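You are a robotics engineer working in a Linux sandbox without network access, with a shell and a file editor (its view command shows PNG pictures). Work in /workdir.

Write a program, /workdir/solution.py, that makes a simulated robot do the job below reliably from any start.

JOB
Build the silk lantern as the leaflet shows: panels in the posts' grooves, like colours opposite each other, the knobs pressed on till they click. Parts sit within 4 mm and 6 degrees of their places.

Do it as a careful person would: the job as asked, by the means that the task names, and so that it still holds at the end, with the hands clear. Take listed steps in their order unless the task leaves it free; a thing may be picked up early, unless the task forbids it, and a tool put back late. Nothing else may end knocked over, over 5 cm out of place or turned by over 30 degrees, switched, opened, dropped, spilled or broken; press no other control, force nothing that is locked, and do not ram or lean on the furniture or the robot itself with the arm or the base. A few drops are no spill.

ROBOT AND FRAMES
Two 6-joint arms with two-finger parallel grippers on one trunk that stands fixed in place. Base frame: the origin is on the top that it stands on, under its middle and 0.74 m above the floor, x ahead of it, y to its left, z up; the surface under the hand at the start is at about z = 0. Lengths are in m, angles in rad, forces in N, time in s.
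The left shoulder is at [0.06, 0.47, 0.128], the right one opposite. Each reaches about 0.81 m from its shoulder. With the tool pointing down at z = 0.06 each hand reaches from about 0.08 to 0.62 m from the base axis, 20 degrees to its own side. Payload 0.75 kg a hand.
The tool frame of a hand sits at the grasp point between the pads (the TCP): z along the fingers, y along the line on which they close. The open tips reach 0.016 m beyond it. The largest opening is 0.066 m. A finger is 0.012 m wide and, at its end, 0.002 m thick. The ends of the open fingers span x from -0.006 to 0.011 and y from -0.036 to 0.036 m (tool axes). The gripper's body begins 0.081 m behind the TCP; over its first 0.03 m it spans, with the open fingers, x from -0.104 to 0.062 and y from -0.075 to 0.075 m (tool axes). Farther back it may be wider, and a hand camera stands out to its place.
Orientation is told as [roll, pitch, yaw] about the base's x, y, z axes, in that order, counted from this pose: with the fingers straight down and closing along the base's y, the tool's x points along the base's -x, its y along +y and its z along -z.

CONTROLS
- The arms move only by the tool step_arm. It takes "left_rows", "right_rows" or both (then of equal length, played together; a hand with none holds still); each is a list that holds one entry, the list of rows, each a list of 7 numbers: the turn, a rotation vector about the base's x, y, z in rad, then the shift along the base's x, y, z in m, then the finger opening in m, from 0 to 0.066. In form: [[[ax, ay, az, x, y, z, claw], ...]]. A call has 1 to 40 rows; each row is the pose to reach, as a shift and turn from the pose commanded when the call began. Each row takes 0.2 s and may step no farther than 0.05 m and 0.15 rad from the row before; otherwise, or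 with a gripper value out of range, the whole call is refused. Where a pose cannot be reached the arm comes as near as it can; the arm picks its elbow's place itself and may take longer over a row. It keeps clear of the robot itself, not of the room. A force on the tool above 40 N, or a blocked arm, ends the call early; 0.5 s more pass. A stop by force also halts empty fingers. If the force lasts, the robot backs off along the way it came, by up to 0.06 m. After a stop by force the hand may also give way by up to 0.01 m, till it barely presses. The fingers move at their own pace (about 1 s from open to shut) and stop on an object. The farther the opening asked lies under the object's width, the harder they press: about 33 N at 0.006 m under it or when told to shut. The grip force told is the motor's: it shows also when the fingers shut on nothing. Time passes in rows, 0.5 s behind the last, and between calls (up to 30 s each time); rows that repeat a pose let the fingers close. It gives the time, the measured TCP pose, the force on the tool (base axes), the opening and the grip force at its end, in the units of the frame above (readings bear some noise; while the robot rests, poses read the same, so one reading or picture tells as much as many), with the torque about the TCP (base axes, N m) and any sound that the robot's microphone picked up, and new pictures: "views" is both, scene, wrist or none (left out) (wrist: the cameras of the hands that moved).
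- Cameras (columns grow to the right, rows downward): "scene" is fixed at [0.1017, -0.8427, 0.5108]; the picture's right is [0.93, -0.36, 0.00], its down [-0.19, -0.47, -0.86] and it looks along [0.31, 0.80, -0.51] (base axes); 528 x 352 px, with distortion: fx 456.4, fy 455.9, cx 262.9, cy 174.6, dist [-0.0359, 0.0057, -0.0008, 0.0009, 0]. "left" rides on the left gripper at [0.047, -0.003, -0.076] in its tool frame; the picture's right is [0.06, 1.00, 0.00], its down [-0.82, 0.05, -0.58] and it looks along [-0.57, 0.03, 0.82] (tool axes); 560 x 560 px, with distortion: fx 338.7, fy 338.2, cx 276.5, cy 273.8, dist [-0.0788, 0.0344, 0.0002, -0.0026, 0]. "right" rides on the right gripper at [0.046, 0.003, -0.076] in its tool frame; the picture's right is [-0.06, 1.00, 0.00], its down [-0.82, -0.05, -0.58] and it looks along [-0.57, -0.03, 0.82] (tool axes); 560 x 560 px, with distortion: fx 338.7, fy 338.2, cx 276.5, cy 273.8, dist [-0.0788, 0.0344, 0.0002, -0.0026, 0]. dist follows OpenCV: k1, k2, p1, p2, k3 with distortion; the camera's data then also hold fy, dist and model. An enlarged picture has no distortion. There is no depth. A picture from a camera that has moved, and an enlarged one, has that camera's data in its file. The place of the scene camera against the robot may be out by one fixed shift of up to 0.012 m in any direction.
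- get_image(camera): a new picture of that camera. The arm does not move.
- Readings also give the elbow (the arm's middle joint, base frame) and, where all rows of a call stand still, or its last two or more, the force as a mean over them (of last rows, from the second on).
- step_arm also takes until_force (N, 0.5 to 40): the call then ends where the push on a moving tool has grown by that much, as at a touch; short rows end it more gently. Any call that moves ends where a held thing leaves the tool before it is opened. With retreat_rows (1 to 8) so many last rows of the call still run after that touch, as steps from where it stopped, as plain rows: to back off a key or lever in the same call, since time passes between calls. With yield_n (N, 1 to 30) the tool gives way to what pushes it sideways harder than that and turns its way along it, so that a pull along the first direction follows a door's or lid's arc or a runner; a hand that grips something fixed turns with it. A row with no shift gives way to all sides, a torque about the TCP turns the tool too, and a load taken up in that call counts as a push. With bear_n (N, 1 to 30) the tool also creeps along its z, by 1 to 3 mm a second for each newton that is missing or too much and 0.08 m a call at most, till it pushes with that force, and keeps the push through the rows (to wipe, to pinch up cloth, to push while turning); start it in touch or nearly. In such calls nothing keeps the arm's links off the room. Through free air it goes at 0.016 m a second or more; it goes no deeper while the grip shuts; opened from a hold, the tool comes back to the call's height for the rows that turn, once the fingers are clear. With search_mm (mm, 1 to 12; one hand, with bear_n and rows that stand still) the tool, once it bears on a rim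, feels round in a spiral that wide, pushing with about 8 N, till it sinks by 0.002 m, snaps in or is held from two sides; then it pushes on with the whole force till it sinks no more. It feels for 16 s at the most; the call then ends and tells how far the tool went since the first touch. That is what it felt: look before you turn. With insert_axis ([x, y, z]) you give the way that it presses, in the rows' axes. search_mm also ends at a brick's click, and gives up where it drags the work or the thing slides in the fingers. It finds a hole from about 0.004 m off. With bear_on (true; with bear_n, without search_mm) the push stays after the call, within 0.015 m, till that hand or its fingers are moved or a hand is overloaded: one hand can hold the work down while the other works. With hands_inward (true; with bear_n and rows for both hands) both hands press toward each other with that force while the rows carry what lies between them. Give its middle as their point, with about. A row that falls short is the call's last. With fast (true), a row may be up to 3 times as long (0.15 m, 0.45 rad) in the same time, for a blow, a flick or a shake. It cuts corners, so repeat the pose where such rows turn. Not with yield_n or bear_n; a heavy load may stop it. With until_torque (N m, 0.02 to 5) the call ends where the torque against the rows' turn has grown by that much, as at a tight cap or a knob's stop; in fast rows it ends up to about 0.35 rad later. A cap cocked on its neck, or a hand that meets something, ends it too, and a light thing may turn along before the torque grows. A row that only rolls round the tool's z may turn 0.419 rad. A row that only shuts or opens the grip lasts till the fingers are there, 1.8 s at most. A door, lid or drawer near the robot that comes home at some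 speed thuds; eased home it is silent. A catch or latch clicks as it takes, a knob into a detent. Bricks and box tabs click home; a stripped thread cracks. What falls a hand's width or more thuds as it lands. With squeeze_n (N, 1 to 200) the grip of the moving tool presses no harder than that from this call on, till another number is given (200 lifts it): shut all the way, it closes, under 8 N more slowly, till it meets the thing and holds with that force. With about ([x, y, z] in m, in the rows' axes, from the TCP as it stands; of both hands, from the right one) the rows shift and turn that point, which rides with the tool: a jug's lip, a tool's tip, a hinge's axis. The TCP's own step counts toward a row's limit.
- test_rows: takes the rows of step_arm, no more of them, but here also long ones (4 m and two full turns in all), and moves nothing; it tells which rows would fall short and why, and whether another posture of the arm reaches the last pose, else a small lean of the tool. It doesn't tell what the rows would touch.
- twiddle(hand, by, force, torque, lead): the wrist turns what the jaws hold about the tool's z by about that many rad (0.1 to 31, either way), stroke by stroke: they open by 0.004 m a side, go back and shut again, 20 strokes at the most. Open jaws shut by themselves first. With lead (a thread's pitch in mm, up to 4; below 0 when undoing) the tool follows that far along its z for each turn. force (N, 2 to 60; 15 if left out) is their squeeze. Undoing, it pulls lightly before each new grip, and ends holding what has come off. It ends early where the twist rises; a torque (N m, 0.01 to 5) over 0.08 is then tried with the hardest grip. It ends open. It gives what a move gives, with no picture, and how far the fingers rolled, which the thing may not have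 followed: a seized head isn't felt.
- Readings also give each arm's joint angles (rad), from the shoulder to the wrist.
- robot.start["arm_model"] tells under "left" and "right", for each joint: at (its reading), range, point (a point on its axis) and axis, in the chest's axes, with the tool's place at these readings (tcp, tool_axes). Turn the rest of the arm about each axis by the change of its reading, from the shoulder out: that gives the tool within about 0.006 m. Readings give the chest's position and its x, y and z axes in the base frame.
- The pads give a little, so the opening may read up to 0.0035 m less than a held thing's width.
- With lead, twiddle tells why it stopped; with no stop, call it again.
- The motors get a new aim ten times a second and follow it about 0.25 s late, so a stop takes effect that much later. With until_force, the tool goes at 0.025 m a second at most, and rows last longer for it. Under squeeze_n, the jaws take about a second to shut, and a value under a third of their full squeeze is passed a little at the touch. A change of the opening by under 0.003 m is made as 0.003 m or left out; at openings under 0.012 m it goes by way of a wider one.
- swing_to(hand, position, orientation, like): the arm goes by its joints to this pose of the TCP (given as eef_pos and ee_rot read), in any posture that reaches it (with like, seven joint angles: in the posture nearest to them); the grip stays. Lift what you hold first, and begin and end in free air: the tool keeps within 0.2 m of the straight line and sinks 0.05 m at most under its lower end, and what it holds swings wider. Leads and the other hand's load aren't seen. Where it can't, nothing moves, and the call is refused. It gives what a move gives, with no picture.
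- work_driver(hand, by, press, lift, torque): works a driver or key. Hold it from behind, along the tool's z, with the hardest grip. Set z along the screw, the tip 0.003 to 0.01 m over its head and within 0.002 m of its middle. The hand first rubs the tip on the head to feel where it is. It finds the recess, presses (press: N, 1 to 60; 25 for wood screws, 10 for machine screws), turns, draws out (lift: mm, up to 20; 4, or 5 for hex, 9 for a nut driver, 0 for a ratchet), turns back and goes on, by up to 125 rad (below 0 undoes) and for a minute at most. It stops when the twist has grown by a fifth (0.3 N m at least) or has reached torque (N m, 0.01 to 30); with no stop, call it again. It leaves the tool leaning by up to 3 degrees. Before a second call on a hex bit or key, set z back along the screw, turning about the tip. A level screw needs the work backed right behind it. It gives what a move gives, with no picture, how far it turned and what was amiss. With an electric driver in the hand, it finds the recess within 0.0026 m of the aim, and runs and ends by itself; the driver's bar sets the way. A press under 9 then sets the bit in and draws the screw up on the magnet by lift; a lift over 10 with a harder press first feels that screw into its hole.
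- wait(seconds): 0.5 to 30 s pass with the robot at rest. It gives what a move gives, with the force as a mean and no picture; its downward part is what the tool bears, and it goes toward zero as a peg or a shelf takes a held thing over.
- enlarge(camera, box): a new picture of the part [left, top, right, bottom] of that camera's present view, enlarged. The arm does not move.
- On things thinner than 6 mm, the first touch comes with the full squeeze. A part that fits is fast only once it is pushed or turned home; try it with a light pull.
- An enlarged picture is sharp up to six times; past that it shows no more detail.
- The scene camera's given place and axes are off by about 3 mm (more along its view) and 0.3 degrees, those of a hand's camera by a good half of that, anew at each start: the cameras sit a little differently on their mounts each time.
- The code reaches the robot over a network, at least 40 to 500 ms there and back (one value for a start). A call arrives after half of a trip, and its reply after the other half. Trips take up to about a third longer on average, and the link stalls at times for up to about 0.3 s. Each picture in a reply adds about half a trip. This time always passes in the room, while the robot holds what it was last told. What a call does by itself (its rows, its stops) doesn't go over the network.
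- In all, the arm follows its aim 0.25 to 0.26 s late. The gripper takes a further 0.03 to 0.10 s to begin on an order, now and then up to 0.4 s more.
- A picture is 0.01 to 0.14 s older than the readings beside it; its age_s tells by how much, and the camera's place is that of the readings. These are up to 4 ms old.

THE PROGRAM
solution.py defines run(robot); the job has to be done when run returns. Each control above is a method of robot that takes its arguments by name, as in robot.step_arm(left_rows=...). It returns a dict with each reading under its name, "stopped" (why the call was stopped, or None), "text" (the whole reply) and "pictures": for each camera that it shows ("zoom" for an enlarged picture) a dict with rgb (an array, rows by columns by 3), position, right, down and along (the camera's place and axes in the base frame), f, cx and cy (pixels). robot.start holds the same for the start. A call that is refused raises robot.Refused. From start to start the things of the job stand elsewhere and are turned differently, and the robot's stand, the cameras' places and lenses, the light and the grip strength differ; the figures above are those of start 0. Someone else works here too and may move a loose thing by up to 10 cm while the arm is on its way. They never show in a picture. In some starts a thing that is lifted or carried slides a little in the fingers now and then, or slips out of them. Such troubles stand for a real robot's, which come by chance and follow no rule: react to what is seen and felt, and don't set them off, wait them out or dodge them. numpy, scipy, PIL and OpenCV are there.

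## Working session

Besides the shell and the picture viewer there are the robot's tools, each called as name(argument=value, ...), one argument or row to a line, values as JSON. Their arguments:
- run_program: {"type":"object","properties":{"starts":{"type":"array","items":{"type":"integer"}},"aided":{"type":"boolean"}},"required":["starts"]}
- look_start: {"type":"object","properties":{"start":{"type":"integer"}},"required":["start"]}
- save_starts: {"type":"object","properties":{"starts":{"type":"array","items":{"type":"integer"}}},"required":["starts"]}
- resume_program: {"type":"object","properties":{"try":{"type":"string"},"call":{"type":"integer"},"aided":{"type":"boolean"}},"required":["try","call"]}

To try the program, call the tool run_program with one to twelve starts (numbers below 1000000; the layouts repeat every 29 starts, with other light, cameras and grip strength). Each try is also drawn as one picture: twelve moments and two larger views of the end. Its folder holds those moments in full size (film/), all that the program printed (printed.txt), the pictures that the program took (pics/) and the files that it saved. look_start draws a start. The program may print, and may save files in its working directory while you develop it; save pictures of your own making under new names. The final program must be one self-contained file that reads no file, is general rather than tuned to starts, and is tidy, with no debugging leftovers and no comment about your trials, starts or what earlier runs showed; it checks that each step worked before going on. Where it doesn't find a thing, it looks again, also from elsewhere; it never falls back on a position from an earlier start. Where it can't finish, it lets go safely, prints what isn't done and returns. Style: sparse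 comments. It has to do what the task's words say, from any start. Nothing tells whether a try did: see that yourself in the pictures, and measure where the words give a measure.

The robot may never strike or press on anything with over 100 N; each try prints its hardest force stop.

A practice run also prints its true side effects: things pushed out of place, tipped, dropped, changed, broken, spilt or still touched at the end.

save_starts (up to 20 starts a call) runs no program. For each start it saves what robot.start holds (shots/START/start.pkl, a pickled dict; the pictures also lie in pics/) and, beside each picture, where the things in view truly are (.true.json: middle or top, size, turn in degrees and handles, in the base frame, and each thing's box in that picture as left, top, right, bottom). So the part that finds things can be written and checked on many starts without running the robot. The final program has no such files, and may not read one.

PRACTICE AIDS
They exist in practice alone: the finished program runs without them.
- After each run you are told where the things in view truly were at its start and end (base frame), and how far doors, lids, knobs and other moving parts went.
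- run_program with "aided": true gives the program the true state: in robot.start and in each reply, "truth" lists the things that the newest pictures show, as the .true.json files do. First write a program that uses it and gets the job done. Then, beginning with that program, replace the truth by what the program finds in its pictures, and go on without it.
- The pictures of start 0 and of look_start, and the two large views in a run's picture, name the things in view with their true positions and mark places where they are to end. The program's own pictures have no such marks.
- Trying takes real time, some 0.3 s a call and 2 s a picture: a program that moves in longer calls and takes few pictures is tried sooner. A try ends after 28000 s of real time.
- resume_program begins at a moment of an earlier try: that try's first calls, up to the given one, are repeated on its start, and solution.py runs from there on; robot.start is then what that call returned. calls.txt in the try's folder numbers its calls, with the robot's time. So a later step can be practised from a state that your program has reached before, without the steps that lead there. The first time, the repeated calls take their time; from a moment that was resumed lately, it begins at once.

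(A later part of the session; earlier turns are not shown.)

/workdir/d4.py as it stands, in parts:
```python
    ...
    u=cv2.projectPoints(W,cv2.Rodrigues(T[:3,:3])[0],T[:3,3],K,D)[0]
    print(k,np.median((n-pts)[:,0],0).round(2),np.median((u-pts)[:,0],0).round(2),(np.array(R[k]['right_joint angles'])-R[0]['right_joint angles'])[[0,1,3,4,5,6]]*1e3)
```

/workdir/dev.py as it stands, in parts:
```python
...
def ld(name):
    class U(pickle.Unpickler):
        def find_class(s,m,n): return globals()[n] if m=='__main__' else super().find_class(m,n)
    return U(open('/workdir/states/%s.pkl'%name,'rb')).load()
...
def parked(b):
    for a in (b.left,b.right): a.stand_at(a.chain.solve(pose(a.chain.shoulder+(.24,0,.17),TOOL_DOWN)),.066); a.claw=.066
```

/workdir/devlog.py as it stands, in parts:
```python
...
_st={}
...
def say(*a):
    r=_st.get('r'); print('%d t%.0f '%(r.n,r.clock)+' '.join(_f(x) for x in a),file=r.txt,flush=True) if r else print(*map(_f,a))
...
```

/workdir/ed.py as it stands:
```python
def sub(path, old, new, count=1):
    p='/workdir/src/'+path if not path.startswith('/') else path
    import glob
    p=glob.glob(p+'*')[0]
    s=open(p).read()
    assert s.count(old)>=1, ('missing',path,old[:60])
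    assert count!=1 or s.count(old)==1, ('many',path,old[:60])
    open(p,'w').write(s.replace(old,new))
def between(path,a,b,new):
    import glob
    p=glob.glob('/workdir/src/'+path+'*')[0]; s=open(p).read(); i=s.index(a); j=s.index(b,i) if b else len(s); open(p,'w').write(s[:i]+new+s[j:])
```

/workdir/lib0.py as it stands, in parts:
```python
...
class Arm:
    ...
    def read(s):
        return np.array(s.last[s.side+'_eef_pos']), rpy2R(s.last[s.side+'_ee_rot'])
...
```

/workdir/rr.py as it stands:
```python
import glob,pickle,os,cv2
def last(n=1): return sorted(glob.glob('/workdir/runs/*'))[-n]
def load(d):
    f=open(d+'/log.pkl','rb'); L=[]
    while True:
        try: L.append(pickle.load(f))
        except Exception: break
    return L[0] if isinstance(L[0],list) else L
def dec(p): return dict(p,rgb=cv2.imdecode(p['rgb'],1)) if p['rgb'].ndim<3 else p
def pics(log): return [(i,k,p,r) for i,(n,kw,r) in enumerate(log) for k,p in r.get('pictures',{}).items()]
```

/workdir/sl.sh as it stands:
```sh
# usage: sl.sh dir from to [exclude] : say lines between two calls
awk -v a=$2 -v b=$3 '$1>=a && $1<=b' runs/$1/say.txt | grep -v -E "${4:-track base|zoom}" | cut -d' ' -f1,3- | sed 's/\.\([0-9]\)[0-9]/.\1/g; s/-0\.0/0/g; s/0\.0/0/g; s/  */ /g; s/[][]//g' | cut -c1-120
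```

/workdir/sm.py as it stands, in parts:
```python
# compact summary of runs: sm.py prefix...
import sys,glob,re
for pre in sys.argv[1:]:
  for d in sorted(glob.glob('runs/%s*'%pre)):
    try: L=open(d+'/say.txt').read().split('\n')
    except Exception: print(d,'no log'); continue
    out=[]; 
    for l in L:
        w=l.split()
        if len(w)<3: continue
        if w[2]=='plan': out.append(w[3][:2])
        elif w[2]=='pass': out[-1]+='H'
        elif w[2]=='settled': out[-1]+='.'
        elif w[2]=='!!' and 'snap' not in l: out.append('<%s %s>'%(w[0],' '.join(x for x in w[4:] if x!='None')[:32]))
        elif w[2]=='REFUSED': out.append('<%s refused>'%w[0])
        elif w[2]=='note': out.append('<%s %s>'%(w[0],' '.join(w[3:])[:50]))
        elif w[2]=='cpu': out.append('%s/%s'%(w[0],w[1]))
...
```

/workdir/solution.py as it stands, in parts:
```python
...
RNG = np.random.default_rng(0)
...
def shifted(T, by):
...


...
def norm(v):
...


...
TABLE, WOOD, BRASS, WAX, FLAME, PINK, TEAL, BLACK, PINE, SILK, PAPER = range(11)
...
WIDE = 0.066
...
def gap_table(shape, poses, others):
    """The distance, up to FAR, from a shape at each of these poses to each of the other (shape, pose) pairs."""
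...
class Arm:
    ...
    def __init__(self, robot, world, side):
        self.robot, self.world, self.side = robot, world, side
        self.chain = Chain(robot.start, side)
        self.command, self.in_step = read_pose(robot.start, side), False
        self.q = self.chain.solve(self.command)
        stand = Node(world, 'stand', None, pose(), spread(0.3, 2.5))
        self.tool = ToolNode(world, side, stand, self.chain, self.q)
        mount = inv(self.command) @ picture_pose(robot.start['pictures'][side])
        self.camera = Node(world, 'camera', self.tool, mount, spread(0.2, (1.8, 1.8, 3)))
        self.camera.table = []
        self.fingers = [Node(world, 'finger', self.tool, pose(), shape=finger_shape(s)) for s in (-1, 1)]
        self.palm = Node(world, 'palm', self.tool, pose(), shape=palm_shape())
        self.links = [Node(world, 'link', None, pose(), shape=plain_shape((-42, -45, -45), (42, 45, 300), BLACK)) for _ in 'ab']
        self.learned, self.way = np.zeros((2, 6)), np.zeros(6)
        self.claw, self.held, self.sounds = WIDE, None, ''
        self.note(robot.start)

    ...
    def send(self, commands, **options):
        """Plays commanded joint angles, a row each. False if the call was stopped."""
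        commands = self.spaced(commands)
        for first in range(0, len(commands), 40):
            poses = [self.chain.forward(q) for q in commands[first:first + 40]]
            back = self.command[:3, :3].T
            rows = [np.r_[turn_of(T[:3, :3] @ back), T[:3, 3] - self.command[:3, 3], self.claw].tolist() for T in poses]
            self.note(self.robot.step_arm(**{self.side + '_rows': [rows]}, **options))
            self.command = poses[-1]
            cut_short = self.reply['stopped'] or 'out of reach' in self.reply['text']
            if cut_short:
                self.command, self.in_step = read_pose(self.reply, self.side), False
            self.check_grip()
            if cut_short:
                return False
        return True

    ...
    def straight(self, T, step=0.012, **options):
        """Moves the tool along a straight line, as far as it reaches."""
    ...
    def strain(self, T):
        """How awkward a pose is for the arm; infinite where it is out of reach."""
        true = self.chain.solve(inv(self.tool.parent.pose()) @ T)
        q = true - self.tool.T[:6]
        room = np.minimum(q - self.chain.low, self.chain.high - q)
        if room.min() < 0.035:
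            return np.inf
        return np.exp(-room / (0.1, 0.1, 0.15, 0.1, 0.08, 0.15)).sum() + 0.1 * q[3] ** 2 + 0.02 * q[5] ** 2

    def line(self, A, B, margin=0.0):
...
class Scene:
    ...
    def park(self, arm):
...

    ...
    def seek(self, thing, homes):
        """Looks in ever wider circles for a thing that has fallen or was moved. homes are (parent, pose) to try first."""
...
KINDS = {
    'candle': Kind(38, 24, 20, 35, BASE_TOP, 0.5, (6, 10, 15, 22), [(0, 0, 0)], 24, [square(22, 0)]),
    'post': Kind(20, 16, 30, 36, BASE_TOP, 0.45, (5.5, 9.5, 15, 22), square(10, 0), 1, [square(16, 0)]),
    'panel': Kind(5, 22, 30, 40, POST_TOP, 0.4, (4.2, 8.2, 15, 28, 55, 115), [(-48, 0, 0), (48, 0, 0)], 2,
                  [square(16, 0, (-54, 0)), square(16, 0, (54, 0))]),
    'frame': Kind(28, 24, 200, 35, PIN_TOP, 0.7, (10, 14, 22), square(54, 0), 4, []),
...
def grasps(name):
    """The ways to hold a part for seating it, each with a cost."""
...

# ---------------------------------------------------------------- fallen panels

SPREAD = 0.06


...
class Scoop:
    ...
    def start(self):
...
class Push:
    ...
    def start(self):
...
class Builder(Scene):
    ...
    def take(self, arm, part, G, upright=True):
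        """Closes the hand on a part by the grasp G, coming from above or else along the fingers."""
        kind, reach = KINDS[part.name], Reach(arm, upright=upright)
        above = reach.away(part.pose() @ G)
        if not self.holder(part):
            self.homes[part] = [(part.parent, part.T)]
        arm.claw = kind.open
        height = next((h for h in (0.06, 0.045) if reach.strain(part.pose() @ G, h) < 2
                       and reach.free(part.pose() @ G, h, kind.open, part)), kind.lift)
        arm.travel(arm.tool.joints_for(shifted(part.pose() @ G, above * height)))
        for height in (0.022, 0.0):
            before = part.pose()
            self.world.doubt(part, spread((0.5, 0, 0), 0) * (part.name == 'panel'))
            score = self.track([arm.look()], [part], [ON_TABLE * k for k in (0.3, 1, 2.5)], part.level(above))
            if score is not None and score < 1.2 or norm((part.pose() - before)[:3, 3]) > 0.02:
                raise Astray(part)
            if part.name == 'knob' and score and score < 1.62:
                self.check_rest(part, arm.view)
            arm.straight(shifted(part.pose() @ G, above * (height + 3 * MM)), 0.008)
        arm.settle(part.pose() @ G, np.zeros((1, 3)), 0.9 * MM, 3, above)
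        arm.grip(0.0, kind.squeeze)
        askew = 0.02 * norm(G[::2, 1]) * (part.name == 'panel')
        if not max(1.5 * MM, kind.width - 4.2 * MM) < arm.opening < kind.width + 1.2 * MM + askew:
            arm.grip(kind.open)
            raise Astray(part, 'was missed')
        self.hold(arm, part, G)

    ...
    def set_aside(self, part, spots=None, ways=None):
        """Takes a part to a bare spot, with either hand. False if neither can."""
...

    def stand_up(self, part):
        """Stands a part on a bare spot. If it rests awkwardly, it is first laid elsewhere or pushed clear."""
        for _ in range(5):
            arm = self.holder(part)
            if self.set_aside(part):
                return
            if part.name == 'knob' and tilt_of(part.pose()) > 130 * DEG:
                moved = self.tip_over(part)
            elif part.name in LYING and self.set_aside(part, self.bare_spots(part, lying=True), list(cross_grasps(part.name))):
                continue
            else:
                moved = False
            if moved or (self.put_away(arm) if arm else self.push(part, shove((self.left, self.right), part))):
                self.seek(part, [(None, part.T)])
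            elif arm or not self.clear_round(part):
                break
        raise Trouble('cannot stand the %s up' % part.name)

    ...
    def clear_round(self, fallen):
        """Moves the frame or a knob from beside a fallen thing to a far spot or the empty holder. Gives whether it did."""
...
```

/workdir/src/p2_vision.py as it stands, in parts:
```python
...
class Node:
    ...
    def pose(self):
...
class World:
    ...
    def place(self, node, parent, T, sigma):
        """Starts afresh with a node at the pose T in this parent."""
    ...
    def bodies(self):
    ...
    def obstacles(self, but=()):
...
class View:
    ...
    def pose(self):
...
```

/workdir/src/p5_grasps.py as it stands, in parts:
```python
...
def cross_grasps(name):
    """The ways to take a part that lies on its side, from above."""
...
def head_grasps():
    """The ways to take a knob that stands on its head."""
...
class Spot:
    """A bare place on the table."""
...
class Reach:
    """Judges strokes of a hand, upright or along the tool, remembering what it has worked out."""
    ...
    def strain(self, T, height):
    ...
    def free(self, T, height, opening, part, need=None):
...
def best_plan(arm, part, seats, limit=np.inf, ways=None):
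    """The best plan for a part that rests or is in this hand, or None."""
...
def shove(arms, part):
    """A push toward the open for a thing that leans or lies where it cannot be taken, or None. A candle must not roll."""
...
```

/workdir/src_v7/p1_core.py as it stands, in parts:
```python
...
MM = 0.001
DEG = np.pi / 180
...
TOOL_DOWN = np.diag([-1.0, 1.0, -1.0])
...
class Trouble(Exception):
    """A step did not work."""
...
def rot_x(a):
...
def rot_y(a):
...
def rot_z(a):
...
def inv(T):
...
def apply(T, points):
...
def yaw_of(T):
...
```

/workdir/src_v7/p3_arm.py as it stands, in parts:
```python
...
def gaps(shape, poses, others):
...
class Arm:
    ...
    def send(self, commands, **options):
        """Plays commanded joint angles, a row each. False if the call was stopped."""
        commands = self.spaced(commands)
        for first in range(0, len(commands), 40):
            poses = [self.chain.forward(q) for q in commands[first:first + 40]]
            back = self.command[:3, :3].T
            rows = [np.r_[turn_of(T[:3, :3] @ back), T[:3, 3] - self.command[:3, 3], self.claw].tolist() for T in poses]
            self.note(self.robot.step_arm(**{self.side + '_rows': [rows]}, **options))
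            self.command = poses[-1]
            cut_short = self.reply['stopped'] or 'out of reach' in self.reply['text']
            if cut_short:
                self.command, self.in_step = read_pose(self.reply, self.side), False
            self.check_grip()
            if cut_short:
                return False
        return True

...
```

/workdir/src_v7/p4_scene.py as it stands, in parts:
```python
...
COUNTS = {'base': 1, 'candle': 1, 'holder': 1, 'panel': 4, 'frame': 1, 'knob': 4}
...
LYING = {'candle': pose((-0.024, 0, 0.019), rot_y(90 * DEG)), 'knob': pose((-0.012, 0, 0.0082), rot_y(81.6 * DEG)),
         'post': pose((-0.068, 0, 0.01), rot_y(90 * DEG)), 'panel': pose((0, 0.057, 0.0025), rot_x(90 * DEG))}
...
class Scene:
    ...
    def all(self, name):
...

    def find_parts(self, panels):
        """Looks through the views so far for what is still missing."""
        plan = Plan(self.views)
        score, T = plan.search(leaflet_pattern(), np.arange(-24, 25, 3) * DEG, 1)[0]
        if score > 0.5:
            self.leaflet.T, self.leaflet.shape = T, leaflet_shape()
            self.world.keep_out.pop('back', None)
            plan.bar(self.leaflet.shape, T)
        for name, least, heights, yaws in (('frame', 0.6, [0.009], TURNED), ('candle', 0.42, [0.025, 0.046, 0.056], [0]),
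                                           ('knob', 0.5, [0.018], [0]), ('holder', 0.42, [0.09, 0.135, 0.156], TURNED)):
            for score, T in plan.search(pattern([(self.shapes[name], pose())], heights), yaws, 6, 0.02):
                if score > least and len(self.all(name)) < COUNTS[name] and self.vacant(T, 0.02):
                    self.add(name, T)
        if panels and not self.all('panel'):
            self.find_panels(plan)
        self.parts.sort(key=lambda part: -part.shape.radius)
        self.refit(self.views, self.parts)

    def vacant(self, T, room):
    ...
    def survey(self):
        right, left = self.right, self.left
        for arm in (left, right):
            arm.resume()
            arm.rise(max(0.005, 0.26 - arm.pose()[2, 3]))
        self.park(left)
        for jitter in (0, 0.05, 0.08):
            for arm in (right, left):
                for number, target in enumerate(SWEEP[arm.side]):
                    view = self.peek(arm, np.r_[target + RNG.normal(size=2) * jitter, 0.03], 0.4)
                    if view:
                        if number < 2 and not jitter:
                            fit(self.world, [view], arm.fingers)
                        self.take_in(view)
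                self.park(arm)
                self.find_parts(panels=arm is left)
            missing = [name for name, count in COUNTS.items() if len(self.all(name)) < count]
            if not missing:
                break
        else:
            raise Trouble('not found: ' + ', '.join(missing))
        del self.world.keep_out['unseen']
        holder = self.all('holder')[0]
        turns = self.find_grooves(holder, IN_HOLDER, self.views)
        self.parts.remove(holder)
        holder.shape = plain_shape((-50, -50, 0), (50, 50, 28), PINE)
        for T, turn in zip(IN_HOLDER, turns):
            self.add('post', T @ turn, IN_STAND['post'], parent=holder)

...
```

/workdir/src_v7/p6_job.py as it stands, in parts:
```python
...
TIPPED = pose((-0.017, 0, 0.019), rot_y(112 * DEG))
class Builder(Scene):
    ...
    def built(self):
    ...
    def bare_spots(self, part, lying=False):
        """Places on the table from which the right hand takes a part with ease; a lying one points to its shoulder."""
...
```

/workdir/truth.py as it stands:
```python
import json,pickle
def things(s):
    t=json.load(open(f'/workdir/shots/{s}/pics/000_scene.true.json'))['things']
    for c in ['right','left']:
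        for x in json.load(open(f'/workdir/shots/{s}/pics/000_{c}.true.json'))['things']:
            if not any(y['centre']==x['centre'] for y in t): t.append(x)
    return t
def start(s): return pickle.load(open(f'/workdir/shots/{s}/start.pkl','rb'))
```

```bash
cd /workdir && cat > e.py <<'EOF'
from ed import *
sub('p4', '''    def find_parts(self, panels):
        """Looks through the views so far for what is still missing."""
''', '''    def missing(self):
        return [name for name, count in COUNTS.items() if len(self.all(name)) < count]

    def find_parts(self, panels, strictness=1.0):
        """Looks through the views so far for what is still missing."""
''')
sub('p4', "if score > least and len(self.all(name)) < COUNTS[name] and self.vacant(T, 0.02):", "if score > least * strictness and name in self.missing() and self.vacant(T, 0.02):")
sub('p4', '''            missing = [name for name, count in COUNTS.items() if len(self.all(name)) < count]
            if not missing:
                break
        else:
            raise Trouble('not found: ' + ', '.join(missing))
''', '''            if not self.missing():
                break
        else:
            self.find_parts(True, 0.6)
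        if self.missing():
            raise Trouble('not found: ' + ', '.join(self.missing()))
''')
EOF
python e.py; ls states | tr '\n' ' '
cat > k7.py <<'EOF'
exec(open('dev.py').read())
import time
b=ld(sys.argv[1]); parked(b); R=np.random.default_rng(int(sys.argv[2]))
for a in (b.left,b.right): a.held=None
p=[p for p in b.all('knob') if p not in b.built()][0]
b.world.place(p,None,pose((.3,-.45,0)),np.zeros(6))
spots=b.bare_spots(p); lying=b.bare_spots(p,True)
tip=[Spot(s.T@t@TIPPED,12) for s in spots[:6] for t in s.turns[::2]]
REST={'up':pose(),'lie':LYING['knob'],'head':pose(Z*.025,rot_y(np.pi))}
print('base',b.base.pose()[:2,3],yaw_of(b.base.pose())/DEG)
t0=time.time()
while time.time()-t0<480:
    side=R.integers(4); gap=R.uniform(.001,.05); how=R.choice(['up','lie','lie','lie','head'])
    T=b.base.pose()@pose(R=rot_z(side*np.pi/2))@pose((.078+.012+gap,R.uniform(-.09,.09),0),rot_z(R.uniform(0,7)))@REST[how]
    if gaps(p.shape,T[None],b.world.obstacles(but=[p]))[0]<0: continue
    b.world.place(p,None,T,np.zeros(6)); res=None
    for arm in (b.right,b.left):
        res=res or (best_plan(arm,p,spots[:8]) and 'plain')
    for arm in (b.right,b.left):
        if how=='head': res=res or (best_plan(arm,p,tip[:8],ways=list(head_grasps())) and 'head')
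        else: res=res or (best_plan(arm,p,lying[:8],ways=list(cross_grasps('knob'))) and 'cross')
    res=res or (shove((b.left,b.right),p) and 'shove')
    if not res and 'snatch' in globals(): res=snatch((b.right,b.left),p) and 'snatch'
    d=T[:2,3]-b.base.pose()[:2,3]
    print('%4d gap %2d %-4s %s'%(np.arctan2(d[1],d[0])/DEG,gap*1000,how,res),flush=True)
EOF
export OMP_NUM_THREADS=1; (python k7.py 060_start174_615 1 > /tmp/su0.txt 2>&1 & python k7.py 054_start149_801 2 > /tmp/su1.txt 2>&1; wait); for f in /tmp/su0.txt /tmp/su1.txt; do head -1 $f; tail -n +2 $f | awk '{print $NF}' | sort | uniq -c; grep None $f | sort -n | awk '{printf "%s/%s/%s ",$1,$3,$4}'; echo; done
```

```text
033_start65_103.pkl 033_start65_79.pkl 044_start100_232.pkl 044_start100_287.pkl 044_start100_344.pkl 044_start101_358.pkl 044_start101_563.pkl 044_start103_270.pkl 044_start103_331.pkl 044_start103_390.pkl 044_start104_416.pkl 044_start104_440.pkl 047_start100_66.pkl 047_start106_186.pkl 047_start106_192.pkl 047_start106_196.pkl 047_start106_299.pkl 048_start103_310.pkl 048_start103_312.pkl 049_start116_222.pkl 049_start116_281.pkl 049_start116_355.pkl 049_start116_427.pkl 049_start117_238.pkl 049_start117_316.pkl 049_start117_392.pkl 049_start117_453.pkl 049_start117_465.pkl 049_start118_202.pkl 049_start118_261.pkl 049_start118_335.pkl 049_start118_411.pkl 049_start119_274.pkl 049_start119_350.pkl 049_start119_428.pkl 049_start119_510.pkl 049_start120_223.pkl 049_start120_300.pkl 049_start120_371.pkl 049_start120_442.pkl 049_start121_274.pkl 049_start121_348.pkl 049_start121_423.pkl 049_start121_457.pkl 049_start121_528.pkl 050_start122_211.pkl 050_start122_272.pkl 050_start122_357.pkl 050_start122_431.pkl 050_start123_208.pkl 050_start123_286.pkl 050_start123_363.pkl 050_start123_425.pkl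 050_start123_521.pkl 050_start124_212.pkl 050_start124_271.pkl 050_start124_589.pkl 050_start124_667.pkl 050_start124_721.pkl 050_start125_217.pkl 050_start125_290.pkl 050_start125_364.pkl 050_start125_439.pkl 050_start126_233.pkl 050_start126_312.pkl 050_start126_386.pkl 050_start126_463.pkl 050_start127_213.pkl 050_start127_273.pkl 050_start127_350.pkl 050_start127_482.pkl 051_start128_234.pkl 051_start128_309.pkl 051_start128_390.pkl 051_start128_468.pkl 051_start129_231.pkl 051_start129_308.pkl 051_start129_383.pkl 051_start129_425.pkl 051_start129_501.pkl 051_start130_259.pkl 051_start130_331.pkl 051_start130_405.pkl 051_start130_485.pkl 051_start131_230.pkl 051_start131_304.pkl 051_start131_378.pkl 051_start131_450.pkl 051_start132_228.pkl 051_start132_309.pkl 051_start132_379.pkl 051_start132_458.pkl 051_start133_242.pkl 051_start133_324.pkl 051_start133_398.pkl 051_start133_477.pkl 052_start134_218.pkl 052_start134_285.pkl 052_start134_288.pkl 052_start134_31.pkl 052_start134_312.pkl 052_start134_383.pkl 052_start134_424.pkl 052_start135_227.pkl 052_start135_261.pkl 052_start135_333.pkl 052_start135_413.pkl 052_start135_489.pkl 052_start136_252.pkl 052_start136_331.pkl 052_start136_404.pkl 052_start136_478.pkl 052_start137_221.pkl 052_start137_294.pkl 052_start137_370.pkl 052_start137_442.pkl 052_start138_222.pkl 052_start138_302.pkl 052_start138_375.pkl 052_start138_452.pkl 052_start139_270.pkl 052_start139_309.pkl 052_start139_386.pkl 052_start139_458.pkl 052_start139_476.pkl 052_start139_538.pkl 052_start139_618.pkl 053_start140_228.pkl 053_start140_302.pkl 053_start140_375.pkl 053_start140_453.pkl 053_start141_232.pkl 053_start141_316.pkl 053_start141_387.pkl 053_start141_465.pkl 053_start142_211.pkl 053_start142_292.pkl 053_start142_367.pkl 053_start142_442.pkl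 053_start143_244.pkl 053_start143_321.pkl 053_start143_386.pkl 053_start143_398.pkl 053_start143_475.pkl 053_start144_227.pkl 053_start144_304.pkl 053_start144_375.pkl 053_start144_449.pkl 053_start163_223.pkl 053_start163_300.pkl 053_start163_376.pkl 053_start163_452.pkl 054_start147_575.pkl 054_start147_586.pkl 054_start147_595.pkl 054_start147_608.pkl 054_start147_643.pkl 054_start147_650.pkl 054_start149_769.pkl 054_start149_798.pkl 054_start149_799.pkl 054_start149_801.pkl 054_start149_808.pkl 054_start149_872.pkl 060_start174_60.pkl 060_start174_615.pkl base [ 0.37638512 -0.2079657 ] -3.3881993722293178
     89 None
      5 cross
     19 head
     41 plain
     18 shove
-177/7/lie -160/1/lie -123/2/lie -114/8/lie -105/3/head -89/5/lie -82/6/lie -79/14/lie -74/5/lie -69/7/lie -61/4/head -57/8/lie -50/5/lie -48/7/lie -39/38/lie -37/18/up -35/8/lie -32/9/up -32/34/lie -31/5/up -31/19/lie -29/13/lie -29/33/head -29/34/lie -25/7/lie -23/23/head -22/18/head -22/19/lie -19/11/lie -19/44/lie -15/11/lie -12/34/lie -9/32/lie -9/49/lie -8/14/lie -7/31/lie -1/26/lie 0/17/head 6/22/lie 7/42/lie 7/48/head 9/16/lie 10/21/lie 10/40/lie 10/41/up 10/42/lie 15/26/up 16/4/lie 16/13/lie 16/16/lie 16/49/lie 18/38/head 18/40/up 20/21/lie 21/30/head 23/43/head 25/20/lie 29/42/up 32/18/lie 33/25/up 35/3/lie 36/14/head 40/6/lie 45/13/lie 48/4/up 48/22/head 49/19/lie 49/29/lie 51/11/lie 51/24/lie 60/14/head 61/14/head 61/15/lie 63/4/up 64/16/up 65/21/head 66/14/head 73/5/head 74/16/lie 74/24/up 83/6/lie 85/11/lie 101/3/lie 115/2/lie 121/7/lie 141/2/lie 144/2/lie 152/1/lie 159/5/lie 
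base [ 0.26053453 -0.1606388 ] 4.579573154017456
     26 None
     11 cross
     28 head
     58 plain
     63 shove
-160/6/head -154/3/lie -129/4/lie -125/1/lie -118/8/lie -86/8/lie -82/10/lie -80/15/lie -74/9/up -73/13/up -13/13/lie 1/6/lie 4/8/lie 10/7/lie 22/9/lie 28/6/head 39/7/lie 41/3/head 49/3/lie 61/4/lie 69/10/head 80/3/lie 83/6/lie 84/7/head 95/4/lie 153/7/head 
```

```bash
cd /workdir && cat > sn.py <<'EOF'
def snatch(arms, part, opening=0.034):
    middle, options = apply(part.pose(), Z * 0.015), []
    for arm in arms:
        reach = Reach(arm, upright=False)
        for yaw, lean, sideways in itertools.product(range(0, 360, 15), (20, -20, 35, -35, 48, -48, 58, -58), (0, -22, 22)):
            R = rot_z(yaw * DEG) @ rot_y(lean * DEG) @ rot_x(sideways * DEG) @ TOOL_DOWN
            T = pose(middle - R @ (2.5 * MM, 0, 12 * MM), R)
            options.append((reach.strain(T, 0.04) + abs(lean) / 40 + abs(sideways) / 20, reach, T))
    for cost, reach, T in sorted(options, key=lambda option: option[0]):
        if cost < 8 and reach.free(T, 0.04, opening, part, MM):
            return reach.arm, inv(part.pose()) @ T
    return None
EOF
cat > k8.py <<'EOF'
exec(open('dev.py').read()); exec(open('sn.py').read())
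import time
b=ld(sys.argv[1]); parked(b); R=np.random.default_rng(int(sys.argv[2]))
for a in (b.left,b.right): a.held=None
p=[p for p in b.all('knob') if p not in b.built()][0]
REST={'up':pose(),'lie':LYING['knob'],'head':pose(Z*.025,rot_y(np.pi))}
none=[l.split() for l in open(sys.argv[3]) if 'None' in l]
t0=time.time(); out={}
while time.time()-t0<500 and none:
    side=R.integers(4); gap=R.uniform(.001,.05); how=R.choice(['up','lie','lie','lie','head'])
    T=b.base.pose()@pose(R=rot_z(side*np.pi/2))@pose((.078+.012+gap,R.uniform(-.09,.09),0),rot_z(R.uniform(0,7)))@REST[how]
    d=T[:2,3]-b.base.pose()[:2,3]; key=('%4d gap %2d %-4s None'%(np.arctan2(d[1],d[0])/DEG,gap*1000,how)).split()
    if key not in none: continue
    none.remove(key)
    b.world.place(p,None,T,np.zeros(6))
    r=''.join('y' if snatch((b.right,b.left),p,o) else '-' for o in (.042,.034))
    out.setdefault(r,[]).append((int(key[0]),int(key[2])))
for r,v in out.items(): print(r,len(v),' '.join('%d/%d'%x for x in sorted(v)) if r=='--' else '')
EOF
export OMP_NUM_THREADS=1; (python k8.py 060_start174_615 1 /tmp/su0.txt > /tmp/a0.txt 2>&1 & python k8.py 054_start149_801 2 /tmp/su1.txt > /tmp/a1.txt 2>&1; wait); cat /tmp/a0.txt /tmp/a1.txt
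```

```text
-- 40 -74/5 -61/4 -48/7 -37/18 -32/9 -31/5 -29/13 -23/23 -19/44 -15/11 -8/14 -7/31 -1/26 0/17 7/48 9/16 10/21 10/40 10/41 10/42 16/13 18/38 18/40 20/21 21/30 23/43 25/20 32/18 33/25 45/13 49/19 49/29 51/24 60/14 61/15 63/4 66/14 73/5 74/16 101/3
yy 9 
-y 1 
yy 24 
-y 2 
```

```bash
cd /workdir && cat > e.py <<'EOF'
from ed import *
sub('p5', '''

# ---------------------------------------------------------------- fallen panels
''', '''

def tight_hold(arms, knob):
    """The best (arm, grasp) for a knob in a tight place, however it rests there, or None."""
    middle, options = apply(knob.pose(), Z * 0.015), []
    for reach in (Reach(arm, upright=False) for arm in arms):
        for yaw, lean, sideways in itertools.product(range(0, 360, 15), (20, -20, 35, -35, 48, -48, 58, -58), (0, -22, 22)):
            R = rot_z(yaw * DEG) @ rot_y(lean * DEG) @ rot_x(sideways * DEG) @ TOOL_DOWN
            T = pose(middle - R @ (2.5 * MM, 0, 12 * MM), R)
            options.append((reach.strain(T, 0.04) + abs(lean) / 40 + abs(sideways) / 20 + 0.3 * RNG.random(), reach, T))
    options = sorted((option for option in options if option[0] < 8), key=lambda option: option[0])
    for need, (_, reach, T) in itertools.product((2.5 * MM, MM), options):
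        if reach.free(T, 0.04, KINDS['knob'].open, knob, need):
            return reach.arm, inv(knob.pose()) @ T
    return None


# ---------------------------------------------------------------- fallen panels
''')
sub('p6', """        askew = 0.02 * norm(G[::2, 1]) * (part.name == 'panel')
""", """        askew = {'panel': 0.02 * norm(G[::2, 1]), 'knob': 6 * MM * abs(G[2, 1])}.get(part.name, 0)
""")
sub('p6', '''    def stand_up(self, part):
''', '''    def pull_out(self, knob):
        """Takes a knob out of a tight place. False if neither hand gets at it."""
        hold = tight_hold((self.right, self.left), knob)
        if not hold:
            return False
        arm, G = hold
        say('note', 'pull out', arm.side, (knob.pose() @ G)[:3, 2], G[:3, 1])
        self.park(self.left if arm is self.right else self.right)
        self.take(arm, knob, G, False)
        arm.straight(shifted(arm.pose() @ pose(-Z * 0.035), Z * 0.01), 0.006, learn=0)
        return True

    def stand_up(self, part):
''')
sub('p6', "            elif arm or not self.clear_round(part):\n", "            elif arm or not (part.name == 'knob' and self.pull_out(part) or self.clear_round(part)):\n")
EOF
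python e.py
cat > scenK.py <<'EOF'


# ---- dev scenario: the knobs are laid against the base before the lantern is built
SEED=0
_mr=Builder.make_room
def make_room(self,part):
    if part.name!='knob': return _mr(self,part)
    R=_st.setdefault('R',np.random.default_rng(int(abs(self.robot.start['right_eef_pos'][0])*1e4)))
    for _ in range(30):
        how=R.choice(['up','lie','lie'])
        T=self.base.pose()@pose(R=rot_z(R.integers(4)*np.pi/2))@pose((.078+R.uniform(.012,.017),R.uniform(-.06,.06),0),rot_z(R.uniform(0,7)))@(pose() if how=='up' else LYING['knob'])
        g=gap_table(part.shape,T[None],[(b.shape,b.pose()) for b in self.world.bodies() if b is not part and b is not self.base and b.shape.stuff[0]!=BLACK]).min()
        if g<.03 or T[0,3]>.39 or gaps(part.shape,T[None],[(self.base.shape,self.base.pose())])[0]<.001: continue
        if self.set_aside(part,[Spot(T,12)],None if how=='up' else list(cross_grasps('knob'))+list(grasps('knob'))):
            say('note','LAID',how,T[:2,3]*1000); self.seek(part,[(None,part.T)]); return
Builder.make_room=make_room
EOF
cat src/p*.py devlog.py scenK.py > solution.py; python -c "import solution"; grep -n "def obstacles" -A8 src/p2_vision.py
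```

```text
145:    def obstacles(self, but=()):
146-        return self.things(but) + list(self.keep_out.values())
147-
148-
149-# ---------------------------------------------------------------- pictures
150-
151-# Lightness, redness and yellowness of log colours, against the table top.
152-TONE = np.array([[1 / 3, 1 / 3, 1 / 3], [2.5, -2.5, 0], [0, 1.5, -1.5]])
153-LOOKS = np.array([[0, 0, 0], [-0.65, 0.2, -0.1], [-0.5, 0.3, 1.0], [0.15, -0.2, -0.17], [-0.2, 0.5, 0.7],
```

run_program(
  starts=[176,156,160],
)

```text
start 176: the program ran to its end; ended at 1912 s after 833 calls; force stops 0; side effects: none; picture: runs/062_start176/film.png
truly, at the start (base frame, m): lantern base middle [0.306, -0.209, 0.015], turned -83.0 degrees; battery candle middle [0.109, -0.249, 0.033], turned -88.0 degrees; grooved post middle [0.439, -0.293, 0.088], turned -92.0 degrees; grooved post middle [0.437, -0.353, 0.088], turned -2.0 degrees; grooved post middle [0.497, -0.356, 0.088], turned -92.0 degrees; grooved post middle [0.499, -0.296, 0.088], turned 178.0 degrees; pink silk panel middle [0.439, 0.058, 0.065], turned -2.0 degrees; teal silk panel middle [0.437, 0.017, 0.065], turned -2.0 degrees; pink silk panel middle [0.434, -0.079, 0.065], turned -2.0 degrees; teal silk panel middle [0.436, -0.029, 0.065], turned -2.0 degrees; lantern frame middle [0.173, 0.078, 0.006], turned -85.0 degrees; brass knob middle [0.207, -0.366, 0.013], turned 147.0 degrees; brass knob middle [0.461, -0.181, 0.013], turned -110.0 degrees; brass knob middle [0.298, -0.361, 0.013], turned 35.0 degrees; brass knob middle [0.167, -0.192, 0.013], turned -144.0 degrees; panel holder middle [0.436, -0.008, 0.014], turned -92.0 degrees
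truly, at the end (base frame, m): lantern base middle [0.306, -0.208, 0.015], turned -83.0 degrees; battery candle middle [0.306, -0.208, 0.041], turned -120.0 degrees; grooved post middle [0.246, -0.161, 0.088], turned -83.0 degrees; grooved post middle [0.259, -0.268, 0.088], turned 7.0 degrees; grooved post middle [0.353, -0.148, 0.088], turned -173.0 degrees; grooved post middle [0.366, -0.255, 0.088], turned 97.0 degrees; pink silk panel middle [0.3, -0.155, 0.087], turned -173.0 degrees; teal silk panel middle [0.36, -0.202, 0.087], turned -83.0 degrees; pink silk panel middle [0.312, -0.262, 0.087], turned 7.0 degrees; teal silk panel middle [0.253, -0.215, 0.087], turned 97.0 degrees; lantern frame middle [0.306, -0.208, 0.151], turned -83.0 degrees; brass knob middle [0.353, -0.148, 0.17], turned 129.0 degrees; brass knob middle [0.259, -0.268, 0.17], turned 130.0 degrees; brass knob middle [0.366, -0.255, 0.17], turned 48.0 degrees; brass knob middle [0.246, -0.161, 0.17], turned 36.0 degrees; leaf collar middle [0.26, 0.435, 0.011], turned -60.0 degrees

start 156: the program ran to its end; ended at 1524 s after 767 calls; force stops 0; side effects: none; picture: runs/062_start156/film.png
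truly, at the start (base frame, m): lantern base middle [0.237, -0.251, 0.015], turned -80.0 degrees; battery candle middle [0.426, -0.233, 0.033], turned 103.0 degrees; grooved post middle [0.464, -0.351, 0.088], turned -93.0 degrees; grooved post middle [0.461, -0.411, 0.088], turned -3.0 degrees; grooved post middle [0.521, -0.414, 0.088], turned -93.0 degrees; grooved post middle [0.524, -0.354, 0.088], turned 177.0 degrees; pink silk panel middle [0.464, 0.03, 0.065], turned 5.0 degrees; teal silk panel middle [0.467, -0.011, 0.065], turned 5.0 degrees; pink silk panel middle [0.475, -0.108, 0.065], turned 5.0 degrees; teal silk panel middle [0.471, -0.057, 0.065], turned 5.0 degrees; lantern frame middle [0.263, -0.05, 0.006], turned -83.0 degrees; brass knob middle [0.519, -0.492, 0.013], turned -134.0 degrees; brass knob middle [0.482, -0.284, 0.013], turned 28.0 degrees; brass knob middle [0.37, -0.097, 0.013], turned -91.0 degrees; brass knob middle [0.253, -0.462, 0.013], turned -112.0 degrees; panel holder middle [0.469, -0.037, 0.014], turned -85.0 degrees
truly, at the end (base frame, m): lantern base middle [0.237, -0.252, 0.015], turned -80.0 degrees; battery candle middle [0.237, -0.252, 0.041], turned 129.0 degrees; grooved post middle [0.174, -0.208, 0.088], turned -80.0 degrees; grooved post middle [0.193, -0.314, 0.088], turned 10.0 degrees; grooved post middle [0.281, -0.19, 0.088], turned -170.0 degrees; grooved post middle [0.299, -0.296, 0.088], turned 100.0 degrees; pink silk panel middle [0.228, -0.199, 0.087], turned -170.0 degrees; teal silk panel middle [0.29, -0.243, 0.087], turned -80.0 degrees; pink silk panel middle [0.247, -0.305, 0.087], turned 10.0 degrees; teal silk panel middle [0.184, -0.26, 0.087], turned 100.0 degrees; lantern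 frame middle [0.237, -0.252, 0.151], turned -80.0 degrees; brass knob middle [0.28, -0.19, 0.17], turned -19.0 degrees; brass knob middle [0.174, -0.208, 0.17], turned 16.0 degrees; brass knob middle [0.193, -0.313, 0.17], turned 134.0 degrees; brass knob middle [0.299, -0.296, 0.17], turned 96.0 degrees; leaf collar middle [0.26, 0.435, 0.011], turned -60.0 degrees

start 160: the program ran to its end; ended at 2350 s after 1115 calls; force stops 0; side effects: none; picture: runs/062_start160/film.png
truly, at the start (base frame, m): lantern base middle [0.25, -0.173, 0.015], turned 96.0 degrees; battery candle middle [0.413, -0.301, 0.033], turned -59.0 degrees; grooved post middle [0.308, -0.391, 0.088], turned -70.0 degrees; grooved post middle [0.328, -0.448, 0.088], turned 20.0 degrees; grooved post middle [0.385, -0.427, 0.088], turned -70.0 degrees; grooved post middle [0.364, -0.371, 0.088], turned -160.0 degrees; pink silk panel middle [0.471, 0.091, 0.065], turned 2.0 degrees; teal silk panel middle [0.472, 0.05, 0.065], turned 2.0 degrees; pink silk panel middle [0.476, -0.047, 0.065], turned 2.0 degrees; teal silk panel middle [0.474, 0.004, 0.065], turned 2.0 degrees; lantern frame middle [0.246, 0.038, 0.006], turned 162.0 degrees; brass knob middle [0.41, -0.234, 0.013], turned -146.0 degrees; brass knob middle [0.234, -0.423, 0.013], turned -147.0 degrees; brass knob middle [0.131, -0.228, 0.013], turned 111.0 degrees; brass knob middle [0.441, -0.122, 0.013], turned 70.0 degrees; poppy stem middle [0.5, 0.357, 0.075], turned -90.0 degrees
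truly, at the end (base frame, m): lantern base middle [0.251, -0.173, 0.015], turned 96.0 degrees; battery candle middle [0.251, -0.172, 0.041], turned -35.0 degrees; grooved post middle [0.203, -0.232, 0.088], turned 6.0 degrees; grooved post middle [0.31, -0.221, 0.088], turned 96.0 degrees; grooved post middle [0.299, -0.113, 0.088], turned -174.0 degrees; grooved post middle [0.192, -0.125, 0.088], turned -84.0 degrees; pink silk panel middle [0.304, -0.168, 0.087], turned -84.0 degrees; teal silk panel middle [0.246, -0.119, 0.087], turned -174.0 degrees; pink silk panel middle [0.197, -0.179, 0.087], turned 95.0 degrees; teal silk panel middle [0.257, -0.227, 0.087], turned -174.0 degrees; lantern frame middle [0.251, -0.172, 0.151], turned -174.0 degrees; brass knob middle [0.299, -0.113, 0.17], turned -124.0 degrees; brass knob middle [0.192, -0.125, 0.17], turned 170.0 degrees; brass knob middle [0.31, -0.221, 0.17], turned 147.0 degrees; brass knob middle [0.203, -0.232, 0.17], turned -85.0 degrees; leaf collar middle [0.26, 0.435, 0.011], turned -60.0 degrees
Setback: the knob was missed
Setback: the knob was missed
Setback: the knob was missed
Setback: the knob slipped out of the hand
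Setback: the post does not go in
Setback: the knob slipped out of the hand
```

```bash
cd /workdir && python sm.py 062 | sed -E 's/<[0-9]+ found[^>]*>//g; s/<([0-9]+) aside (True|False) knob (right|left)[^>]*>/A\1/g; s/  +/ /g' | cut -c1-1800
```

```text
062_start156 A37 <52 LAID up [272.27 -339.94]> A62 <78 LAID up [327.95 -224.48]> A88 <102 LAID up [142.68 -240.78]> A112 <127 LAID up [181.27 -169.05]> ca. po. po. po. po. pa. pa. paH. paH. fr. kn A586. kn A631. kn A674. kn A720. 767/t1524
062_start160 A36 <50 LAID up [258.35 -262.18]> A60 <75 LAID up [335.43 -145.08]> A83 <88 OUT OF REACH> <90 OUT OF REACH> <92 OUT OF REACH> <94 OUT OF REACH> <97 the knob was missed> A106 <112 OUT OF REACH> <114 OUT OF REACH> <117 the knob was missed> A127 <132 OUT OF REACH> <134 OUT OF REACH> <136 OUT OF REACH> <138 OUT OF REACH> <141 the knob was missed> A151 <157 OUT OF REACH> <159 OUT OF REACH> <161 OUT OF REACH> <170 LAID up [175.13 -81.59]> A178 <188 stopped in row 8 (right hand): t> <189 the knob slipped out of the hand> ca. po.... po. po...... <449 the post does not go in> po. po. pa.. paH. paH. paH. fr. kn <849 push right 0.00 [69.68 -281.83] [90.74 -295.31]> A875 A892. kn <941 pull out right [-0.06 0.65 -0.76] [-0.98 0.00 -0.2> A950 <964 stopped in row 6 (right hand): t> <965 the knob slipped out of the hand> kn. kn A1010. kn A1059. 1115/t2350
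062_start176 A35 <51 LAID up [217.90 -252.73]> A61 <76 LAID up [327.28 -297.66]> A86 <102 LAID lie [298.85 -125.70]> A110 <124 LAID up [212.51 -202.89]> ca. po. po. po. po. pa. pa. paH. paH.. fr. kn A636. kn A683. kn A737. kn A782. 833/t1912
```

```bash
cd /workdir && ./sl.sh 062_start160 83 97 "track|zoom|guess"; python - <<'EOF'
from rr import *
L=load('runs/062_start160')
for i in (88,90):
    t=L[i][2]['text']; j=t.find('out of reach'); print(t[max(0,j-200):j+300].replace('\n',' | ')); print(L[i][2]['right_eef_pos'],L[i][2]['right_ee_rot'],L[i][2]['right_joint angles'])
EOF
./sl.sh 062_start160 365 475 "track|zoom|guess|sight"
```

```text
83 note found knob 1.7 335.4 -144.7 12.0 3.4
83 note aside False knob right 0.1 -0.1 0.3 -0.5 -0.7
88 !! step_arm None None OUT OF REACH
90 !! step_arm None None OUT OF REACH
92 !! step_arm None None OUT OF REACH
94 !! step_arm None None OUT OF REACH
96 grip knob 0 1.5 -13.4 -0.9 -12.2
97 note the knob was missed
.5] | right_moment: [-0.04, 0.02, -0.04] | right_opening: 0.042 | right_grip_force: 0.1 | right_joint angles: [1.068, -0.157, 0.0, 2.651, -0.728, 1.131, 2.569] | right_elbow: [0.0661, -0.46, 0.4339] | right hand out of reach, approached as far as the arm can: row 2 (row 2: the arm would meet the robot's body; short by 0.005 m and 0.0 rad) | right joints allow a turn about the tool's z of: [0.0, -2.269] | chest position: [0.0002, 0.0001, 0.128] | chest axes: [[1.0, 0.0, 0.0], [0.0, 1.0, 0.0], [0.0, 0.0, 1.0]]
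[0.2312, -0.4086, 0.0452] [0.068, -0.726, -1.044] [1.068, -0.157, 0.0, 2.651, -0.728, 1.131, 2.569]
.6] | right_moment: [-0.05, 0.01, -0.07] | right_opening: 0.042 | right_grip_force: 0.0 | right_joint angles: [1.065, -0.157, 0.0, 2.651, -0.728, 1.126, 2.573] | right_elbow: [0.0661, -0.46, 0.4339] | right hand out of reach, approached as far as the arm can: row 2 (row 2: the arm would meet the robot's body; short by 0.004 m and 0.017 rad) | right joints allow a turn about the tool's z of: [0.0, -2.269] | chest position: [0.0002, 0.0001, 0.128] | chest axes: [[1.0, 0.0, 0.0], [0.0, 1.0, 0.0], [0.0, 0.0, 1.0]]
[0.2315, -0.4084, 0.0445] [0.073, -0.723, -1.051] [1.065, -0.157, 0.0, 2.651, -0.728, 1.126, 2.573]
377 settled post 1 1.4 -1.0 -1.0 2.5 -1.0 -1.0 2.5
379 stage 5.5 0 -0.4 -4.1 0.6 0.3 -4.1 0.5 0
395 settled post 2 0.9 -0.6 0.5 2.0 -0.6 0.6 1.9
397 stage 5.5 0.6 0.8 -0.7 0.8 -0.8 -0.7 1.0 -0.8
412 settled post 3 0.6 0.7 0.1 2.3 0.7 0.2 2.4
414 stage 5.5 0.9 0.7 -2.4 1.0 -0.8 -2.4 1.0 -0.8
430 settled post 4 0.5 0.5 1.2 0.9 0.5 0.7 1.0
432 stage 5.5 0.2 0.2 -0.3 1.8 -0.4 -0.3 1.3 -0.2
446 settled post 5 0.2 -0.4 0 2.3 -0.4 0 2.2
448 stage 5.5 0.1 0.1 -3.1 1.0 -0.2 -3.1 1.1 -0.5
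449 note the post does not go in
452 plan post
464 settled post 0 0.4 0.5 -0.2 2.4 0.5 -0.1 2.4
466 stage 5.5 4.9 4.7 1.1 -0.2 -4.9 1.1 -0.2 -4.7
468 stage 9.5 9.2 9.2 0.3 -0.1 -9.2 0.3 0 -9.2
470 stage 15.0 15.2 15.2 0.2 0 -15.2 0.2 0 -15.2
472 stage 22.0 21.6 21.5 0.2 0 -21.6 0.2 0 -21.5
475 seated post 1.8 -0.2 0.2 0.1 0.1 0 -0.1
475 plan post
```

```bash
cd /workdir && grep -c "OUT OF REACH" runs/0{49,5,6}*/say.txt | grep -v ":0"; ./sl.sh 062_start160 935 975 "track|zoom|guess|sight"
```

```text
runs/062_start160/say.txt:13
935 press 0.1 0.5 -2.5 1.3 0.7 15.8
936 !! step_arm None snap 
936 press 0.1 0.3 -3.6 0.9 1.2 14.6
940 seated knob 1.8 1.4 -0.4 0 -0.4 0.2 0.3
940 plan knob
941 note pull out right 0 0.6 -0.7 -0.9 0 -0.2
949 grip knob 20.7 0.3 0 -0.2 -0.7
950 note aside False knob right 0.2 -0.4 0.1 -0.6 -0.7
963 grip knob 20.3 0.1 0.2 -0.7 0.8
964 !! step_arm stopped in row 6 (right hand): the held thing left the tool; the commanded pose is now the measured one 
965 note the knob slipped out of the hand
975 note found knob 1.8 244.3 -484.1 11.5 0.9
```

```bash
cd /workdir && cat > e.py <<'EOF'
from ed import *
sub('p3', "        self.claw, self.held, self.sounds = WIDE, None, ''\n", "        self.claw, self.held, self.sounds, self.balks = WIDE, None, '', []\n")
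sub('p3', """            cut_short = self.reply['stopped'] or 'out of reach' in self.reply['text']
""", """            if 'would meet the robot' in self.reply['text']:
                self.balks.append(self.q)
            cut_short = self.reply['stopped'] or 'out of reach' in self.reply['text']
""")
sub('p3', """        return np.exp(-room / (0.1, 0.1, 0.15, 0.1, 0.08, 0.15)).sum() + 0.1 * q[3] ** 2 + 0.02 * q[5] ** 2
""", """        balked = sum(np.abs(q - other).max() < 0.15 for other in self.balks)
        return np.exp(-room / (0.1, 0.1, 0.15, 0.1, 0.08, 0.15)).sum() + 0.1 * q[3] ** 2 + 0.02 * q[5] ** 2 + balked
""")
EOF
python e.py && rm -rf src_v8 && cp -r src src_v8 && python clean.py && python -c "import solution" && cp solution.py final_v8.py && grep -n "say(\|_tb\|# dev\|open(" solution.py
```

```text
unused local search score
undefined set() lines 2985 long 0 130
```

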